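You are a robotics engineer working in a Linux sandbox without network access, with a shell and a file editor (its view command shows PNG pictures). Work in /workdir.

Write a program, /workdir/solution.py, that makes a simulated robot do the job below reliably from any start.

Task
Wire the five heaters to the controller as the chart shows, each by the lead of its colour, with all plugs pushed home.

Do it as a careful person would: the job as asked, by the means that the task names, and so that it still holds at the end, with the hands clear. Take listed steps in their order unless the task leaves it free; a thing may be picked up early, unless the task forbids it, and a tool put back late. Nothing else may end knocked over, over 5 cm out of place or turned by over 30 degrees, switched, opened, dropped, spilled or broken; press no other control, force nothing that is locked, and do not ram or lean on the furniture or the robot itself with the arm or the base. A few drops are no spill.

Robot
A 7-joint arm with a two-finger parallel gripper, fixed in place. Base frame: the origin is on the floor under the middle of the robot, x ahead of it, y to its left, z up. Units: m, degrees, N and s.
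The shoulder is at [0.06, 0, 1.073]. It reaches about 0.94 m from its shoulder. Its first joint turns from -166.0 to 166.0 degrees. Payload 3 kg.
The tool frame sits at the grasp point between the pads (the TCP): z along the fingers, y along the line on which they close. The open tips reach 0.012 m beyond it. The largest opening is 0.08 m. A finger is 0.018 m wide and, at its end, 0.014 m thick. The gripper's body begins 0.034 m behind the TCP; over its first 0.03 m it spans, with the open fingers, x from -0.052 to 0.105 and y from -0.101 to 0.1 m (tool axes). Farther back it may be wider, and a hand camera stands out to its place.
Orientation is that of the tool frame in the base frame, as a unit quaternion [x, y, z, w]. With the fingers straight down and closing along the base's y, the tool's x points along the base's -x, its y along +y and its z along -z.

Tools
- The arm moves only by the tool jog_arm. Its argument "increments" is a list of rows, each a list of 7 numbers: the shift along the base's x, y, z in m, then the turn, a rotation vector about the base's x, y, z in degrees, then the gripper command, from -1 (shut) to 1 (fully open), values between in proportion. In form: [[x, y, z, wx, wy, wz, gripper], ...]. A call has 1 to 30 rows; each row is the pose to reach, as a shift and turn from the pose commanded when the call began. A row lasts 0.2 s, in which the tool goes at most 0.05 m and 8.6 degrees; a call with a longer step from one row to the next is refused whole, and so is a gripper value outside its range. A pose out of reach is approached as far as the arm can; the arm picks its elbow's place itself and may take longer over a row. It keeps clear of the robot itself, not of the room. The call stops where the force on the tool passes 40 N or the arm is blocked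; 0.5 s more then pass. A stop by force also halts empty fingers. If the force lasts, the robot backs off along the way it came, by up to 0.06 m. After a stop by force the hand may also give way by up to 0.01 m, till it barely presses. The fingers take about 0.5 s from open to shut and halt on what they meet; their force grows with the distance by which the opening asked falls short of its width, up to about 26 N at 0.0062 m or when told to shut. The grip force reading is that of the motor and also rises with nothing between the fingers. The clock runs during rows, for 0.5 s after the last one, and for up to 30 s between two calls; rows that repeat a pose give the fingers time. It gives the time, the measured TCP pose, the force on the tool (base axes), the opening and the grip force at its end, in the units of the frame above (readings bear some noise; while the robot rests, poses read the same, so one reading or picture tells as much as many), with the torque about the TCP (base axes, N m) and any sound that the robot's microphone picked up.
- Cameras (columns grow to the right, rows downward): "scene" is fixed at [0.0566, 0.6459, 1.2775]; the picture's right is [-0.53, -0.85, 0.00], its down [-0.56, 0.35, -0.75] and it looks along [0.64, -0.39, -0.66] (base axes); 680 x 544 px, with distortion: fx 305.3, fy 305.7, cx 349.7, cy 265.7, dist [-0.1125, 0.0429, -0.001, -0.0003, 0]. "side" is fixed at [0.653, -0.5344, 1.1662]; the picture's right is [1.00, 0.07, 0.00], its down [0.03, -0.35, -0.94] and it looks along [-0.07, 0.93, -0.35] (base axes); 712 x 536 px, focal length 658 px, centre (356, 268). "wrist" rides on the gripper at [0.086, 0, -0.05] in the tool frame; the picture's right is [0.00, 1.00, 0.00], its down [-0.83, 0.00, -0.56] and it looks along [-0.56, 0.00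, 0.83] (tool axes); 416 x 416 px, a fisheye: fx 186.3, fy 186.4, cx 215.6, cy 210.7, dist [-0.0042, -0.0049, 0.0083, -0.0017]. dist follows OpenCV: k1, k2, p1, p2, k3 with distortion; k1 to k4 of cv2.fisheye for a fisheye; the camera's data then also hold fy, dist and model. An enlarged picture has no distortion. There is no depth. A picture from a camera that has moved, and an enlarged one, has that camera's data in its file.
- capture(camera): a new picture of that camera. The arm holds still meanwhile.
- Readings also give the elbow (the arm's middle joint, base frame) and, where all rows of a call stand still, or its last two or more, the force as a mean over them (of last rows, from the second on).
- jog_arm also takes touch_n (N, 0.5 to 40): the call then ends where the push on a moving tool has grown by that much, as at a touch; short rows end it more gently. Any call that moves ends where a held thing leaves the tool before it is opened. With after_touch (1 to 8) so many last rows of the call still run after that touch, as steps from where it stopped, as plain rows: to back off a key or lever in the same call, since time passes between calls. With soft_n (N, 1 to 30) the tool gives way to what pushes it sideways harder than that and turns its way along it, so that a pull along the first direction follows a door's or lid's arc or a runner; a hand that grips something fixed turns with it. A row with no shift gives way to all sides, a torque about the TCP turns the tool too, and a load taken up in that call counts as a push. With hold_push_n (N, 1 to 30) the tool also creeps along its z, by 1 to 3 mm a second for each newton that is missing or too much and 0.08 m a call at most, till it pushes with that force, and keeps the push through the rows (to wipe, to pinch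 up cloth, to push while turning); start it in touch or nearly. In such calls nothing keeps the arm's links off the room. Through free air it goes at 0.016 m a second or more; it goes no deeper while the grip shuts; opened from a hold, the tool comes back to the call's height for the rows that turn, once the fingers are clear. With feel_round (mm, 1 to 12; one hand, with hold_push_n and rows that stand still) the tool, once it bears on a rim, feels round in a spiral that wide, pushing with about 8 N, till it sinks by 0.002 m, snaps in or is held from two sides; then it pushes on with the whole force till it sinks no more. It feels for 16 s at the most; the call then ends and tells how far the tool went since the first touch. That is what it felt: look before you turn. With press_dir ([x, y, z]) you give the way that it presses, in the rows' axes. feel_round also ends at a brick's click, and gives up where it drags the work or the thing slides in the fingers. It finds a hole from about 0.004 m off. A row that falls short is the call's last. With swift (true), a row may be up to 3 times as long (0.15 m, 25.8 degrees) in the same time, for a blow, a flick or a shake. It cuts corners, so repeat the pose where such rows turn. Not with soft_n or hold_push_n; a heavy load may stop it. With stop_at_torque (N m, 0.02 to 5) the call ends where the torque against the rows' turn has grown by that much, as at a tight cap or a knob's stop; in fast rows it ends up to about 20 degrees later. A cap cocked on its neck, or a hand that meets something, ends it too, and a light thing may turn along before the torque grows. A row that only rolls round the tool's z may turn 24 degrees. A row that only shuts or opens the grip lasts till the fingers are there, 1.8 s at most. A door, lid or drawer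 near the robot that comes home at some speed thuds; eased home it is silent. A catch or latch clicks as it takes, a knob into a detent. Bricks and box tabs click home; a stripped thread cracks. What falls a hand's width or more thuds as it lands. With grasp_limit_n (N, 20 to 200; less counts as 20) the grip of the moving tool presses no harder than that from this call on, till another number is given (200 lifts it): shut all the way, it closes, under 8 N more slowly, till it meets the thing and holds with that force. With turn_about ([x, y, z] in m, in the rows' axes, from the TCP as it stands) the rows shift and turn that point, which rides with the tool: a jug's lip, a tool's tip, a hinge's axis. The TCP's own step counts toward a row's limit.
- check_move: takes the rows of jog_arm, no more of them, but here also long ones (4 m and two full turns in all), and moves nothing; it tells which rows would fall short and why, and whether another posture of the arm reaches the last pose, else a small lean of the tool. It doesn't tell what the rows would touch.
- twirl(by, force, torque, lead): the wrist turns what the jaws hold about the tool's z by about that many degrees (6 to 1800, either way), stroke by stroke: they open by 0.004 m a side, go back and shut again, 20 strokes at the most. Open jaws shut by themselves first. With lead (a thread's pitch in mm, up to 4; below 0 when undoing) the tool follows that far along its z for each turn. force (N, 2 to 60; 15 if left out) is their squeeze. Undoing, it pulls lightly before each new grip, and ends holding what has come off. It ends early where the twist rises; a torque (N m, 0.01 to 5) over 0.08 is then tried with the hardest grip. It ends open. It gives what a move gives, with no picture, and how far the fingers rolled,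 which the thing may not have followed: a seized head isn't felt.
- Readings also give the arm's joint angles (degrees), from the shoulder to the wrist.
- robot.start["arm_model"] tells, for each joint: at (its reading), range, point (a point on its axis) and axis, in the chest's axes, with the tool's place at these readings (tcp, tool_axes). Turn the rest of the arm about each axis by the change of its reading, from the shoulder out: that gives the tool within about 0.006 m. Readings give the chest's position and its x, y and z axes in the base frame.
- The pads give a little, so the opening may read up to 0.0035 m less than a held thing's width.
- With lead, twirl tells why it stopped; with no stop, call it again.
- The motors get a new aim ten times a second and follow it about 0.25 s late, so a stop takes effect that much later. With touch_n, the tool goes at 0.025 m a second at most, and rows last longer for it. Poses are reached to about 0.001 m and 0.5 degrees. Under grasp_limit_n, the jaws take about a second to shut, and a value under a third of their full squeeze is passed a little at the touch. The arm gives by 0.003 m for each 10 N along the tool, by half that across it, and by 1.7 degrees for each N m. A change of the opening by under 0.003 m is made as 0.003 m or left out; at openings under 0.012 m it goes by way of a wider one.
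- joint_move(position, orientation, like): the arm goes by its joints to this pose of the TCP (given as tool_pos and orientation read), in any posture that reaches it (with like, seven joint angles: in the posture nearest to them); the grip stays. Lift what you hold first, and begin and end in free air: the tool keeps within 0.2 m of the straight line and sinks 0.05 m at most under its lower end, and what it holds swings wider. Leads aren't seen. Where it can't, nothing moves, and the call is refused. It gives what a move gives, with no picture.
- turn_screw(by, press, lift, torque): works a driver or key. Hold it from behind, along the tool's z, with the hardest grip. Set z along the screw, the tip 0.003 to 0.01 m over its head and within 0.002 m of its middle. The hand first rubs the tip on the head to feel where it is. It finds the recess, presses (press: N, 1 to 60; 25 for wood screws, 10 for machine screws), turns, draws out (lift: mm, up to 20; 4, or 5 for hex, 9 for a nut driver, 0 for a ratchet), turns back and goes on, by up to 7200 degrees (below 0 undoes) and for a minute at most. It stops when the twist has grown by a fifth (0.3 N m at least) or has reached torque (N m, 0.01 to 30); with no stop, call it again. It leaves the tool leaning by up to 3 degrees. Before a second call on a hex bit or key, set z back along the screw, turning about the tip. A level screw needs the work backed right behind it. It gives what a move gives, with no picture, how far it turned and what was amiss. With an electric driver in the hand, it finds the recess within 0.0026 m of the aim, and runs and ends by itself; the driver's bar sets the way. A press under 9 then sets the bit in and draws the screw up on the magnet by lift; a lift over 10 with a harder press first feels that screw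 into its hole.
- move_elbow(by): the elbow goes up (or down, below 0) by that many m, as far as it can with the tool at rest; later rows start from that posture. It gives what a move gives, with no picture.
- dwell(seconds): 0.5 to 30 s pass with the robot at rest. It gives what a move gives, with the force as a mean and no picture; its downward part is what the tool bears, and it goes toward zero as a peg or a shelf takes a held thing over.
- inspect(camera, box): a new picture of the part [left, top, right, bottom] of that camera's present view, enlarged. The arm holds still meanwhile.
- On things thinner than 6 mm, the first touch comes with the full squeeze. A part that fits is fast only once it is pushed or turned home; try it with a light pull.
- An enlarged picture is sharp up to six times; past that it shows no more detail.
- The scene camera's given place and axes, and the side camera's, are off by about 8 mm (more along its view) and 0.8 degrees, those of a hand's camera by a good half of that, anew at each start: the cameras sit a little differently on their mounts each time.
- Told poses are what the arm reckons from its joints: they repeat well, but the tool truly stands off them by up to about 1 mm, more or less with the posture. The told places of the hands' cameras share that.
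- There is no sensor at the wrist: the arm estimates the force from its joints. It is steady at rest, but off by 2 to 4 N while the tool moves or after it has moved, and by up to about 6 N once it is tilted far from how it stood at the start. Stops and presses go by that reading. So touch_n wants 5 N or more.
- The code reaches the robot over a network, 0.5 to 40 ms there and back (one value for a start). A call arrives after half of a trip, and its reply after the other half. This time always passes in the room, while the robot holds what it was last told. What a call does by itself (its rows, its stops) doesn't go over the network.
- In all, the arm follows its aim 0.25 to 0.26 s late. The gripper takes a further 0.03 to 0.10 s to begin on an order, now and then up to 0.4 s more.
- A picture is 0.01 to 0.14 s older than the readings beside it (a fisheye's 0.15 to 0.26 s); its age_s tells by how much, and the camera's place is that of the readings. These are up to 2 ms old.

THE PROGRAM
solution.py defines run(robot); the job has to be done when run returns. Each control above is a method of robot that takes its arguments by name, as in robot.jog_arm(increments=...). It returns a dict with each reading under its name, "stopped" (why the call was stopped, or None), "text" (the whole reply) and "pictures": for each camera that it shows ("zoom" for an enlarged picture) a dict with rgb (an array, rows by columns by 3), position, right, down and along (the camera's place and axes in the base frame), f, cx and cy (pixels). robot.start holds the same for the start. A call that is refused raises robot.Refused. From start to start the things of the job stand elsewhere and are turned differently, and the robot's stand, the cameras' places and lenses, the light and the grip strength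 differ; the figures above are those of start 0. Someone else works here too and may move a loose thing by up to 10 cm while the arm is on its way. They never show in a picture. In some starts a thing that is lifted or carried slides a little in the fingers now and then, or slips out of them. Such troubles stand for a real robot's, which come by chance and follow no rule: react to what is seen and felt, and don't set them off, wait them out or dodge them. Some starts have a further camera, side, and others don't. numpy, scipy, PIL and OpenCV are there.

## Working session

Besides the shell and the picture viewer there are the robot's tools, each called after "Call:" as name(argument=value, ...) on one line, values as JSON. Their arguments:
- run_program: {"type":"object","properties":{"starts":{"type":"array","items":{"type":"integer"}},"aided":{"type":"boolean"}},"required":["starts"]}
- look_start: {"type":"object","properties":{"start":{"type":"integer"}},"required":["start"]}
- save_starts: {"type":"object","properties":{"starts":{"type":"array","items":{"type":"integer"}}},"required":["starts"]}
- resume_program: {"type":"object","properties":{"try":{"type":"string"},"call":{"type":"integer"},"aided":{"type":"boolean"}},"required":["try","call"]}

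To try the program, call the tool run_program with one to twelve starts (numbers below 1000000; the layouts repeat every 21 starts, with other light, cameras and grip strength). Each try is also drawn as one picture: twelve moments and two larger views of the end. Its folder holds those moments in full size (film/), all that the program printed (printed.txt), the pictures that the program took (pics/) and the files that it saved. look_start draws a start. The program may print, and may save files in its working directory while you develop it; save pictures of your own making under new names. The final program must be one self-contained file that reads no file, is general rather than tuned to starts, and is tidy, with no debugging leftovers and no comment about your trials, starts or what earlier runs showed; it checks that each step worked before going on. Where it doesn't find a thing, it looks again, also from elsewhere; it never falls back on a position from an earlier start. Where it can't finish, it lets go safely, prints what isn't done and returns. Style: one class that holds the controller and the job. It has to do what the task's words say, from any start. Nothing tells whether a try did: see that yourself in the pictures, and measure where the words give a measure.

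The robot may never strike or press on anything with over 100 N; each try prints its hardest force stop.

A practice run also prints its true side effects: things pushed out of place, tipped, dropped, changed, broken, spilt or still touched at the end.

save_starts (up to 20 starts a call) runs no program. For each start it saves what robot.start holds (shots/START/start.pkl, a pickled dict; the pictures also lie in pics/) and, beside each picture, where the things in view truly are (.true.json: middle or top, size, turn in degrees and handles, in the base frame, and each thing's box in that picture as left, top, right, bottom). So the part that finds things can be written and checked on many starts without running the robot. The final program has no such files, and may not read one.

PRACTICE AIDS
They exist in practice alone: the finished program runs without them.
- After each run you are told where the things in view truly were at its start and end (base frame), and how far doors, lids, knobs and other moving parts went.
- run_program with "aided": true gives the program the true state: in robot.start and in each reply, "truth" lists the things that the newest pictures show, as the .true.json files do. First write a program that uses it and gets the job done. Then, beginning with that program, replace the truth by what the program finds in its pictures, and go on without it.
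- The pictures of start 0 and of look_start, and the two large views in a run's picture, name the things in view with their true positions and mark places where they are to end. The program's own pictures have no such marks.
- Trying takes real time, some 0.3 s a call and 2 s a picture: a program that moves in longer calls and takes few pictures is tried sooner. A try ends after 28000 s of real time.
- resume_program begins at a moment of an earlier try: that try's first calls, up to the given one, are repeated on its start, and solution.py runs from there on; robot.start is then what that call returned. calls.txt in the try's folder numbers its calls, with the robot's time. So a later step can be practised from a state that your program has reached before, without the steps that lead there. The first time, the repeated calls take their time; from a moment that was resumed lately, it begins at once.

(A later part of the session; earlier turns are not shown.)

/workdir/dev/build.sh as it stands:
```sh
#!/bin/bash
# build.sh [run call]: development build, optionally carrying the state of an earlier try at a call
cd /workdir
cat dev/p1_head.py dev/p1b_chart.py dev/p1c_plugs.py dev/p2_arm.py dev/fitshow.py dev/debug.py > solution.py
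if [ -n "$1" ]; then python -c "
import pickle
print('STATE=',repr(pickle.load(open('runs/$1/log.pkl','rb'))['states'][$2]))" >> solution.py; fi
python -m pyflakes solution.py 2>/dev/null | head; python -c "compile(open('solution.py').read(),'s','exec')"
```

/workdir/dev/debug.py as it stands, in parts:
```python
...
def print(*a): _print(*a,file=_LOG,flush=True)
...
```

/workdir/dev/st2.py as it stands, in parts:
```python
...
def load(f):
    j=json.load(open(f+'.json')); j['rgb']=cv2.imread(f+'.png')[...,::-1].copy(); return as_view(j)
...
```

```bash
cd /workdir; cat dev/debug.py; cat dev/brief.sh; ls runs | tail -30
```

```text
import pickle, time, traceback
np.set_printoptions(precision=4, suppress=True, linewidth=200)
_print=print
_LOG=open('log.txt','w')
def print(*a): _print(*a,file=_LOG,flush=True)
class Spy:
    def __init__(s, robot):
        s.r=robot; s.start=robot.start; s.Refused=robot.Refused; s.n=0; s.log=[]; s.last=robot.start; s.tag=''; s.truth=None; s.verbose=True
    def __getattr__(s, name):
        def call(**kw):
            r=getattr(s.r,name)(**kw); s.n+=1
            if r.get('truth'): s.truth=r['truth']
            if 'tool_pos' in r: s.last=r
            for c,p in r.get('pictures',{}).items():
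                p=dict(p); p['rgb']=cv2.imencode('.png',p['rgb'])[1]
                s.log.append(dict(n=s.n,tag=s.tag,pic=p,truth=r.get('truth'),box=kw.get('box'),**{k:s.last[k] for k in ('tool_pos','orientation','finger_gap','joint angles','clock')}))
            if name=='jog_arm' and s.verbose:
                o={k:v for k,v in kw.items() if k not in('increments','press_dir')}
                j=s.job; b=(lambda p:j.on_bench(p)) if j.origin is not None else (lambda p:p)
                d=b(np.array(kw['increments'][-1][:3]))-b(np.zeros(3)); F=b(np.array(r['contact_force']))-b(np.zeros(3))
                print(f"   #{s.n} t{r['clock']} d{(d*1000).round(1).tolist()} w{np.round(kw['increments'][-1][3:6]).astype(int).tolist()} {o or ''} p{(b(np.array(r['tool_pos']))*1000).round(1).tolist()} F{F.round().astype(int).tolist()} g{r['finger_gap']} q{np.round(r['joint angles']).astype(int).tolist()}", [l[:150] for l in r['text'].split('\n')[12:] if not l.startswith(('chest','joints allow','truth','elbow'))] or '')
            return r
        return call
class Dev(Wiring):
    def __init__(s,spy):
        super().__init__(spy); spy.job=s; s.notes=[]; s.tiles=[]; s.maps=[]; s.events=[]; s.states={}
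    def pl(s,p): return f"{p.colour}{getattr(p,'end',(0,''))[1]} {(s.on_bench(p.centre)*1000).round().astype(int).tolist()} {angle_between(s.inward,p.axis):.0f}"
    def tile(s,im,txt):
        cv2.putText(im,txt,(2,12),0,0.42,(255,0,255),1); s.tiles.append(im)
    def note(s,kind,*a):
        n=s.robot.n
        if kind in('close','held','home'):
            col,views,c,ax,sup=a[:5]
            extra=f"tool {((c-s.tcp)@s.axes*1000).round(1)} pitch {np.degrees(np.arctan2(-(ax@s.axes)[0],(ax@s.axes)[2])):.1f} yaw {np.degrees((ax@s.axes)[1]):.1f}" if kind=='held' else f"at {(s.on_bench(c)*1000).round(1)} yaw {angle_between(s.inward,ax):.1f} pitch {np.degrees(ax[2]):.1f}"
            print(kind,n,col,extra,'sup',np.round(sup,2),'sleeve',sleeve_shows(views[0],c,ax),*[round(x*1000,1) for x in a[5:]])
            s.tile(draw_fit(views[0],col,c,ax,1.6,200),f"{n} {kind} {sup[0]:.2f}")
            s.notes.append((kind,n,col,c,ax,sup))
        elif kind=='socket':
            view,so,px,lean=a
            print(kind,n,None if px is None else ((s.on_bench(on_plane(view,px,so,s.inward))-s.on_bench(so))*1000).round(1),'lean',round(lean,1))
            im=cv2.convertScaleAbs(view.rgb[...,::-1].copy(),alpha=1.4)
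            if px is not None: cv2.circle(im,tuple(np.round(px).astype(int)),4,(255,0,255),-1)
            s.tile(cv2.rotate(cv2.resize(im,(200,200),interpolation=cv2.INTER_AREA),cv2.ROTATE_180),f"{n} socket")
        elif kind=='shift':
            print(kind,n,s.pl(a[0]),a[1].kind,round(a[1].cost,2),'->',s.pl(a[2])); s.events.append(f"{n}:{a[1].kind[:1].upper()}-{a[0].colour[:3]}{a[0].end[1]}")
        elif kind=='grip': print(kind,n,s.pl(a[0]),'gap',a[1].gap,'cost',round(a[1].cost,2),'up',round((a[1].tcp-a[0].centre)[2]*1000,1))
        elif kind in('touch','felt'): print(kind,n,round(a[0]*1000,1),(s.on_bench(s.tcp)*1000).round(1))
        elif kind=='push': print(kind,n,round(a[0]*1000,1),a[1])
        else:
            print(kind,n,*a)
            if kind=='shed': s.events.append(f'{n}:SHED')
    def look_over_bench(s):
        s.states[s.robot.n]=pickle.dumps({k:(vars(v) if k=='edges' and v else [vars(x) for x in v] if k=='attempts' else v) for k,v in vars(s).items() if k in('mount','origin','right','inward','rows','ground','edges','sockets','seated','attempts','tried','reach')})
        print('=== look from call',s.robot.n,'seated',len(s.seated)); v=s.robot.verbose
        super().look_over_bench()
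        sc=s.scene; print('plugs',' | '.join(s.pl(p) for p in sc.plugs))
        st=np.array(sorted(sc.views)); near=np.abs(s.on_bench(sc.points[0])[:,:1]-st).argmin(1)
        im=np.concatenate([rectify(sc.views[x],sc.points[:,near==k])[0] for k,x in enumerate(st)],1)
        im=cv2.convertScaleAbs(im[...,::-1],alpha=190/s.ground.max())
        xy=lambda P:tuple(((s.on_bench(P)-s.on_bench(sc.points[0,0]))[:2]*1000).astype(int))
        for p in sc.plugs: cv2.line(im,xy(p.centre+.02*p.axis),xy(p.centre+.06*p.axis),(255,0,255),1)
        im=im[::-1].copy(); cv2.putText(im,str(s.robot.n),(4,24),0,0.9,(255,0,255),2); s.maps.append(im)
    def choose(s):
        k,a=super().choose(); print('choose',k.action,*k.end,k.kind,'cost',round(a.args[1].cost,2),'next',s.next_ends()); return k,a
    def press_again(s,p): s.events.append(f'{s.robot.n}:press-{p.colour}{p.end[1]}'); super().press_again(p)
    def free_hand(s,*a):
        if sys.exc_info()[1]: s.events.append(f"{s.robot.n}:{sys.exc_info()[1]}"[:45].replace('the ',''))
        super().free_hand(*a)
    def wire(s):
        try: super().wire()
        except Exception: _print(traceback.format_exc()[-400:]); raise
import sys
def sheet(ims,cols,name,k=1):
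    if not ims: return
    H,W=ims[0].shape[:2]; o=np.zeros((-(-len(ims)//cols)*H,cols*W,3),np.uint8)
    for i,m in enumerate(ims): o[i//cols*H:i//cols*H+H,i%cols*W:i%cols*W+W]=m
    cv2.imwrite(name,cv2.resize(o,None,fx=k,fy=k,interpolation=cv2.INTER_AREA),[cv2.IMWRITE_JPEG_QUALITY,88])
def run(robot):
    spy=Spy(robot); t=time.time()
    if 'STATE' in globals():
        r=robot.dwell(seconds=0.5); r['pictures']=robot.capture(camera='wrist')['pictures']; spy.start=spy.last=r
    job=Dev(spy)
    try:
        if 'STATE' in globals():
            vars(job).update(pickle.loads(STATE)); job.edges=job.edges and Record(**job.edges); job.attempts=[Record(**x) for x in job.attempts if isinstance(x,dict)]; job.grip=r['finger_gap']/.04-1; job.survey=lambda:None
        job.run()
    except Exception: _print(traceback.format_exc()[-300:])
    _print('real',round(time.time()-t),'cpu',round(time.process_time()),'seated',len(job.seated),' '.join(job.events)[:600])
    sheet(job.tiles,8,'tiles.jpg'); sheet(job.maps,2,'maps.jpg',0.75)
    pickle.dump(dict(log=spy.log,states=job.states,notes=job.notes,state={k:v for k,v in vars(job).items() if k in('mount','origin','right','inward','rows','ground','sockets')}),open('log.pkl','wb'))
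#!/bin/bash
grep -v '^   #' /workdir/runs/$1/log.txt | grep -E '===|choose|Trying|shift|close' | sed -E -e 's/ next .*//' -e "s/[(),']//g" -e 's/choose |shift_plug |cost | sleeve True|Trying again: |the //g' -e 's/close [0-9]+ [a-z]+ at//' -e 's/shift [0-9]+ [a-z]+[01] .* -> [a-z]+[01]/->/' -e 's/ +/ /g' | cut -c1-90 | awk '/===/{printf "\n%s ", $5; next}{printf "| %s ", $0}' | grep -vE "${2:-^$}" | cut -c1-200
028_start65
028_start66
028_start67
028_start69
028_start70
028_start73
028_start76
028_start82
029_start69
030_start29
030_start64
030_start76
030_start82
031_start0
031_start66
031_start70
032_start100
032_start101
032_start102
032_start84
032_start89
032_start90
032_start92
032_start93
032_start95
032_start96
032_start98
032_start99
033_start98
034_start98
```

```bash
cd /workdir; dev/brief.sh 032_start98 | sed -n 8,24p; dev/build.sh 032_start98 473; grep -n "#49[0-9] \|#48[5-9] " runs/032_start98/log.txt | cut -c1-200
```

```text
232 | plug_in blue 0 barrel 0.12 |  [-146.3 -239. 7.5] yaw 89.9 pitch -0.0 sup [0.86 0.91] 
267 | plug_in black 1 barrel 0.12 |  [ 524.9 -107. 7.5] yaw -95.9 pitch -0.0 sup [0.85 0.84] 
296 | yellow 0 lengthwise 0.81 |  [-151.3 -53.9 7.5] yaw 92.1 pitch 0.0 sup [0.99 0.62] | -> [-151 -135 7] 92 
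316 | plug_in yellow 0 barrel 0.12 |  [-152.3 -133.6 7.5] yaw 94.4 pitch -0.0 sup [0.77 0.72] 
346 | plug_in red 0 barrel 0.12 |  [-195.3 -189.9 7.5] yaw 89.9 pitch -0.0 sup [0.84 0.74] 
377 | green 1 cable 8.0 | -> [328 -115 7] -73 | fingers did not take hold. 
423 | green 1 cable 8.86 | -> [410 -105 7] -65 
473 | green 1 lengthwise 1.45 |  [378. -64.3 7.5] yaw -76.2 pitch 0.0 sup [0.87 0.72] | -> [418 -135 7] -76 
493 | arm was stopped in row 5: force on tool passed its limit at 52 N readings are from after s 
495 | arm was stopped in row 3: force on tool passed its limit at 46 N readings are from after s 
497 | arm was stopped in row 3: force on tool passed its limit at 47 N readings are from after s 
499 | arm was stopped in row 3: force on tool passed its limit at 59 N readings are from after s 
501 | arm was stopped in row 3: force on tool passed its limit at 46 N readings are from after s 
503 | arm was stopped in row 2: force on tool passed its limit at 58 N readings are from after s 
505 | arm was stopped in row 3: force on tool passed its limit at 57 N readings are from after s 
507 | arm was stopped in row 3: force on tool passed its limit at 58 N readings are from after s 
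509 | arm was stopped in row 3: force on tool passed its limit at 72 N readings are from after s 
414:   #485 t762.2 d[1.2, -2.1, -40.8] w[0, 0, -1]  p[379.0, -66.2, 48.1] F[1, 2, 2] g0.0419 q[2, 58, 2, 74, 4, 46, -59] 
415:   #486 t763.7 d[-0.7, 0.5, -19.8] w[0, 0, 0] {'touch_n': 6} p[378.2, -65.4, 29.0] F[1, 0, 0] g0.0419 q[2, 60, 2, 72, 4, 45, -58] 
416:   #487 t765.2 d[0.1, -0.3, -4.7] w[0, 0, 0] {'touch_n': 6} p[378.2, -65.5, 24.5] F[1, 0, 3] g0.0419 q[2, 61, 2, 72, 4, 44, -58] 
417:   #488 t766.5 d[0.0, 0.0, 0.0] w[0, 0, 0]  p[378.0, -65.3, 25.5] F[1, 0, 4] g0.031 q[2, 60, 2, 73, 4, 44, -58] 
418:   #489 t769.2 d[0.0, 0.0, 52.5] w[0, 0, 0] {'touch_n': 14} p[378.3, -66.3, 76.0] F[-3, -1, 2] g0.031 q[2, 54, 2, 76, 4, 47, -58] 
419:   #490 t772.9 d[39.9, -70.0, 0.0] w[0, 0, 0] {'touch_n': 14} p[418.1, -135.0, 75.7] F[-3, 3, 0] g0.031 q[-4, 50, 2, 83, 4, 44, -64] 
420:   #491 t776.3 d[0.0, 0.0, -51.2] w[0, 0, 0] {'touch_n': 6} p[417.7, -136.0, 25.6] F[0, 1, 1] g0.031 q[-4, 56, 2, 81, 4, 40, -65] ["stopped in row 13: the force on the tool changed by as much as w
421:   #492 t777.6 d[0.0, 0.0, 0.0] w[0, 0, 0]  p[417.7, -136.0, 25.5] F[0, 1, 1] g0.0419 q[-4, 56, 2, 81, 4, 40, -65] 
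422:   #493 t780.2 d[0.0, 0.0, 52.5] w[0, 0, 0] {'touch_n': 9} p[417.3, -135.0, 77.5] F[-1, 3, -1] g0.0419 q[-4, 50, 2, 83, 4, 44, -64] 
424:   #494 t782.6 d[49.7, -57.8, 157.0] w[-10, 8, -14]  p[435.1, -152.1, 149.2] F[-2, 10, -10] g0.08 q[-1, 45, -3, 79, 0, 56, -52] ['stops so far: 1, the hardest at 52 N', 'stopped in row 5: the forc
426:   #495 t783.5 d[0.0, 0.0, 10.8] w[0, 0, 0] {'touch_n': 9} p[434.0, -149.7, 155.2] F[-3, 11, -13] g0.08 q[-1, 45, -3, 79, 0, 57, -51] ['stops so far: 1, the hardest at 52 N']
428:   #496 t784.5 d[33.0, -43.1, 79.3] w[-4, 4, -3]  p[433.0, -148.9, 160.3] F[-2, 11, -16] g0.08 q[0, 45, -4, 79, -1, 58, -48] ['stops so far: 2, the hardest at 52 N', 'stopped in row 3: the force o
430:   #497 t785.2 d[0.0, 0.0, 1.0] w[0, 0, 0] {'touch_n': 9} p[432.7, -148.5, 160.5] F[-1, 12, -16] g0.08 q[0, 45, -4, 78, -1, 58, -48] ['stops so far: 2, the hardest at 52 N']
432:   #498 t786.1 d[43.1, -0.9, 82.2] w[-11, 9, 18]  p[434.6, -139.3, 166.6] F[-1, 13, -17] g0.08 q[2, 47, -5, 73, -5, 63, -49] ['stops so far: 3, the hardest at 52 N', 'stopped in row 3: the force o
434:   #499 t787.0 d[0.0, 0.0, 1.0] w[0, 0, 0] {'touch_n': 9} p[434.1, -138.9, 166.4] F[-3, 13, -17] g0.08 q[2, 47, -5, 73, -5, 63, -50] ['stops so far: 3, the hardest at 52 N']
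```

Call:
resume_program(try="032_start98", call=492)

```text
start 98: the program ran to its end; ended at 886 s after 54 calls; force stops 0; side effects: none; picture: runs/035_start98/film.png
truly, at the start (base frame, m): red lead middle [0.509, 0.176, 0.733]; red plug middle [0.304, 0.386, 0.737], turned -136.0 degrees; red plug middle [0.717, -0.032, 0.737], turned 45.0 degrees; yellow lead middle [0.623, 0.281, 0.733]; yellow plug middle [0.402, 0.474, 0.737], turned -135.0 degrees; yellow plug middle [0.846, 0.089, 0.737], turned -140.0 degrees; blue lead middle [0.565, 0.07, 0.733]; blue plug middle [0.348, 0.268, 0.737], turned 49.0 degrees; blue plug middle [0.782, -0.129, 0.737], turned 50.0 degrees; green lead middle [0.721, 0.157, 0.733]; green plug middle [0.52, 0.372, 0.742], turned 58.0 degrees; green plug middle [0.926, -0.053, 0.737], turned -137.0 degrees; black lead middle [0.677, 0.112, 0.733]; black plug middle [0.462, 0.313, 0.737], turned -133.0 degrees; black plug middle [0.894, -0.087, 0.737], turned 48.0 degrees
truly, at the end (base frame, m): red lead middle [0.577, 0.207, 0.743]; red plug middle [0.513, 0.436, 0.766], turned -41.0 degrees; red plug middle [0.777, 0.172, 0.76], turned 136.0 degrees; yellow lead middle [0.615, 0.188, 0.74]; yellow plug middle [0.549, 0.4, 0.766], turned -44.0 degrees; yellow plug middle [0.818, 0.131, 0.76], turned -45.0 degrees; blue lead middle [0.544, 0.19, 0.743]; blue plug middle [0.584, 0.364, 0.766], turned 117.0 degrees; blue plug middle [0.736, 0.213, 0.76], turned 138.0 degrees; green lead middle [0.684, 0.126, 0.742]; green plug middle [0.619, 0.329, 0.766], turned -44.0 degrees; green plug middle [0.9, 0.049, 0.76], turned -45.0 degrees; black lead middle [0.694, 0.079, 0.747]; black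 plug middle [0.655, 0.294, 0.766], turned 134.0 degrees; black plug middle [0.859, 0.09, 0.76], turned -45.0 degrees
real 149 cpu 8 seated 10 2:SHED
```

```bash
cd /workdir; cut -c1-210 runs/035_start98/log.txt | head -40
```

```text
   #1 t781.3 d[0.0, 0.0, 52.4] w[0, 0, 0] {'touch_n': 9} p[417.3, -136.0, 77.4] F[-2, 4, -1] g0.0419 q[-4, 50, 2, 84, 4, 44, -64] 
   #2 t784.7 d[0.7, -64.0, 192.6] w[0, 0, 0] {'touch_n': 9} p[414.7, -150.7, 131.7] F[-1, 2, -2] g0.0422 q[-5, 42, 2, 89, 4, 46, -64] ["stopped in row 8: the force on the tool changed by as much as was asked; t
shed 2 45 [ 0.4147 -0.1507  0.1317] [0.7, 2.2, -1.7]
   #3 t789.2 d[-74.8, 40.7, -53.7] w[-4, 3, 0] {'touch_n': 14} p[341.1, -111.5, 79.7] F[0, -1, 2] g0.0419 q[3, 45, 1, 92, 0, 43, -55] 
   #4 t790.5 d[0.0, 0.0, 0.0] w[0, 0, 0]  p[340.8, -111.4, 79.6] F[1, 0, 1] g0.08 q[3, 45, 1, 92, -1, 43, -54] 
   #5 t792.5 d[0.0, 0.0, 0.0] w[0, 0, -50] {'touch_n': 14} p[341.4, -111.5, 78.9] F[1, -1, -1] g0.08 q[11, 45, -8, 92, 9, 43, -10] 
   #6 t794.6 d[0.0, 0.0, 0.0] w[0, 0, -55] {'touch_n': 14} p[340.3, -111.5, 78.9] F[0, 1, 0] g0.08 q[19, 47, -18, 92, 19, 44, 39] 
   #7 t804.1 d[77.7, -88.5, 191.1] w[0, 0, 0] {'touch_n': 9} p[418.4, -199.3, 270.3] F[0, 1, 0] g0.08 q[15, 30, -25, 90, 14, 63, 32] 
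=== look from call 7 seated 9
   #8 t807.6 d[48.6, 6.6, -35.8] w[0, 9, 91]  p[466.8, -193.3, 234.9] F[-1, 1, -1] g0.08 q[1, 43, -10, 71, 0, 72, -52] 
   #10 t810.3 d[-303.4, 0.5, -0.4] w[0, 0, 0]  p[163.6, -193.3, 234.6] F[0, 0, 1] g0.08 q[18, 7, -4, 126, -4, 54, -28] 
   #12 t813.1 d[-303.9, 0.5, -0.1] w[0, 0, 0]  p[-140.2, -192.4, 233.9] F[1, 0, 0] g0.08 q[34, -5, 14, 140, 2, 53, 2] 
unwind 14 [43.3, -4.7, 5.0, 139.9, 1.1, 52.9, 2.5] [-0.1399 -0.1924  0.2338] 814.0
plugs green1 [427, -132, 7] -120
choose plug_in green 1 barrel cost 0.12 next [('green', 1)]
   #16 t819.3 d[564.2, -0.0, 0.0] w[0, 0, 0]  p[423.8, -192.2, 233.6] F[1, 0, -1] g0.0282 q[9, 36, -17, 83, 4, 68, -52] 
unwind 17 [2.6, 35.5, -8.8, 82.9, -1.3, 67.2, -49.2] [ 0.4241 -0.1923  0.2339] 820.4
   #18 t824.7 d[0.1, 62.0, -152.0] w[-10, -36, -117]  p[424.0, -130.2, 81.9] F[0, -1, 2] g0.0282 q[30, 58, -36, 83, 10, 42, 77] 
close 19 green at [ 426.  -132.5    7.5] yaw -120.9 pitch -0.0 sup [0.54 0.88] sleeve True
grip 20 green1 [426, -133, 8] -121 gap 0.028 cost 0.12 up 9.4
   #21 t826.8 d[-0.6, -0.8, -41.0] w[0, 0, -1]  p[423.2, -131.4, 40.3] F[0, 1, 2] g0.0282 q[28, 63, -34, 81, 11, 40, 78] 
   #22 t828.4 d[0.2, 0.4, -19.4] w[0, 0, 0] {'touch_n': 6} p[423.4, -130.9, 21.6] F[-1, 2, 3] g0.0282 q[27, 65, -34, 79, 12, 40, 79] 
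   #23 t830.2 d[-0.0, -0.1, -4.7] w[0, 0, 0] {'touch_n': 6} p[423.4, -130.2, 19.3] F[-1, 2, 3] g0.0282 q[27, 66, -34, 79, 11, 40, 79] ["stopped in row 5: the force on the tool changed by as much as was asked; t
   #24 t830.9 d[0.0, 0.0, 0.7] w[0, 0, 0]  p[423.4, -130.3, 19.3] F[-1, 2, 4] g0.0282 q[27, 66, -34, 79, 12, 40, 79] 
   #25 t832.2 d[0.0, 0.0, 0.0] w[0, 0, 0]  p[423.1, -130.4, 19.6] F[-2, 2, 3] g0.0138 q[28, 66, -34, 79, 11, 40, 80] 
   #26 t835.1 d[0.0, 0.0, 58.4] w[0, 0, 0] {'touch_n': 14} p[423.0, -130.9, 78.0] F[0, -1, 1] g0.0138 q[30, 59, -36, 83, 10, 42, 78] 
   #27 t839.0 d[-4.2, -14.1, -0.0] w[9, 33, 118] {'touch_n': 14} p[419.5, -145.4, 77.5] F[2, -3, 0] g0.0138 q[-2, 52, 1, 78, -5, 54, -43] 
held 29 green tool [ 2.5 -1.7 11.3] pitch 65.7 yaw -1.0 sup [0.9] sleeve True
   #30 t845.1 d[26.0, 62.7, -43.4] w[21, -21, 1] {'touch_n': 14} p[445.4, -82.2, 34.6] F[-3, -1, 1] g0.0138 q[-16, 63, 18, 74, 8, 30, -62] 
socket 31 [0.  0.  0.3] lean 24.3
   #32 t846.7 d[-0.1, 22.9, 7.0] w[0, 0, 0] {'touch_n': 14} p[444.8, -59.0, 41.4] F[-2, 1, 1] g0.0138 q[-13, 65, 17, 68, 7, 33, -59] 
   #33 t847.6 d[0.6, 5.7, 0.2] w[0, 0, 0] {'touch_n': 14} p[445.8, -53.4, 41.6] F[-1, 1, 4] g0.0138 q[-12, 66, 17, 66, 7, 34, -58] 
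   #34 t849.9 d[-0.4, 16.0, -0.0] w[0, 0, 0] {'touch_n': 6} p[445.2, -37.6, 41.7] F[-1, 1, 4] g0.0134 q[-10, 69, 16, 61, 6, 36, -57] 
touch 34 10.8 [445.2 -37.6  41.7]
   #35 t853.2 d[0.0, 0.0, 0.0] w[0, 0, 0] {'hold_push_n': 8, 'feel_round': 4} p[445.3, -27.7, 41.8] F[-1, 1, 1] g0.0134 q[-9, 71, 15, 56, 6, 38, -55] ['stopped in row 3: it sank and bears again, or is held from
felt 35 20.5 [445.3 -27.7  41.8]
   #36 t857.0 d[0.0, 22.7, 0.0] w[0, 0, 0] {'touch_n': 26, 'soft_n': 3} p[445.2, -15.0, 42.0] F[-2, 0, 3] g0.0134 q[-7, 75, 14, 49, 5, 42, -53] ['heard: snap', "stopped in row 16: the force on the tool changed 
push 36 -15.0 True
   #37 t858.3 d[0.0, 0.0, 0.0] w[0, 0, 0]  p[445.3, -14.9, 40.9] F[-1, 2, 2] g0.0275 q[-7, 75, 14, 49, 5, 42, -53] 
   #38 t859.6 d[-0.0, -30.0, 45.0] w[0, 0, 0]  p[444.9, -45.5, 86.0] F[0, 1, 2] g0.0275 q[-11, 62, 16, 66, 6, 38, -55] 
```

```bash
cd /workdir; dev/brief.sh 032_start98 | tail -12; python - <<'P'
import pickle
print(sorted(pickle.load(open('runs/032_start98/log.pkl','rb'))['states']))
P
dev/build.sh 032_start98 614
```

```text
745 | no lead can be taken. 
753 | no lead can be taken. 
760 | no lead can be taken. 
768 | no lead can be taken. 
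776 | no lead can be taken. 
784 | no lead can be taken. 
792 | no lead can be taken. 
799 | no lead can be taken. 
807 | no lead can be taken. 
815 | no lead can be taken. 
822 | no lead can be taken. 
830 | no lead can be taken. 
[36, 70, 100, 120, 150, 181, 202, 232, 267, 296, 316, 346, 377, 423, 473, 493, 495, 497, 499, 501, 503, 505, 507, 509, 511, 513, 515, 517, 519, 521, 523, 528, 530, 532, 534, 536, 538, 540, 542, 547, 549, 551, 553, 558, 560, 562, 564, 566, 568, 595, 614, 622, 629, 636, 644, 652, 660, 668, 675, 683, 691, 699, 706, 714, 722, 729, 737, 745, 753, 760, 768, 776, 784, 792, 799, 807, 815, 822, 830]
```

Call:
resume_program(try="032_start98", call=614)

```text
start 98: the program ran to its end; ended at 1113 s after 100 calls; force stops 34, the hardest at 72 N; side effects: none; picture: runs/036_start98/film.png
truly, at the start (base frame, m): red lead middle [0.509, 0.176, 0.733]; red plug middle [0.304, 0.386, 0.737], turned -136.0 degrees; red plug middle [0.717, -0.032, 0.737], turned 45.0 degrees; yellow lead middle [0.623, 0.281, 0.733]; yellow plug middle [0.402, 0.474, 0.737], turned -135.0 degrees; yellow plug middle [0.846, 0.089, 0.737], turned -140.0 degrees; blue lead middle [0.565, 0.07, 0.733]; blue plug middle [0.348, 0.268, 0.737], turned 49.0 degrees; blue plug middle [0.782, -0.129, 0.737], turned 50.0 degrees; green lead middle [0.721, 0.157, 0.733]; green plug middle [0.52, 0.372, 0.742], turned 58.0 degrees; green plug middle [0.926, -0.053, 0.737], turned -137.0 degrees; black lead middle [0.677, 0.112, 0.733]; black plug middle [0.462, 0.313, 0.737], turned -133.0 degrees; black plug middle [0.894, -0.087, 0.737], turned 48.0 degrees
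truly, at the end (base frame, m): red lead middle [0.561, 0.214, 0.745]; red plug middle [0.513, 0.436, 0.766], turned -41.0 degrees; red plug middle [0.777, 0.172, 0.76], turned 135.0 degrees; yellow lead middle [0.615, 0.186, 0.741]; yellow plug middle [0.549, 0.4, 0.766], turned -44.0 degrees; yellow plug middle [0.818, 0.131, 0.76], turned -46.0 degrees; blue lead middle [0.552, 0.182, 0.748]; blue plug middle [0.584, 0.364, 0.766], turned 121.0 degrees; blue plug middle [0.736, 0.213, 0.76], turned 136.0 degrees; green lead middle [0.694, 0.127, 0.745]; green plug middle [0.619, 0.329, 0.766], turned -44.0 degrees; green plug middle [0.9, 0.049, 0.76], turned -45.0 degrees; black lead middle [0.687, 0.078, 0.75]; black plug middle [0.655, 0.294, 0.766], turned -44.0 degrees; black plug middle [0.859, 0.09, 0.76], turned 140.0 degrees
real 211 cpu 15 seated 10 14:R-bla1
```

```bash
cd /workdir; dev/build.sh; cp dev/p2_arm.py dev/p2_arm_v7.py; cp dev/p1c_plugs.py dev/p1c_v4.py
```

```text
(no output)
```

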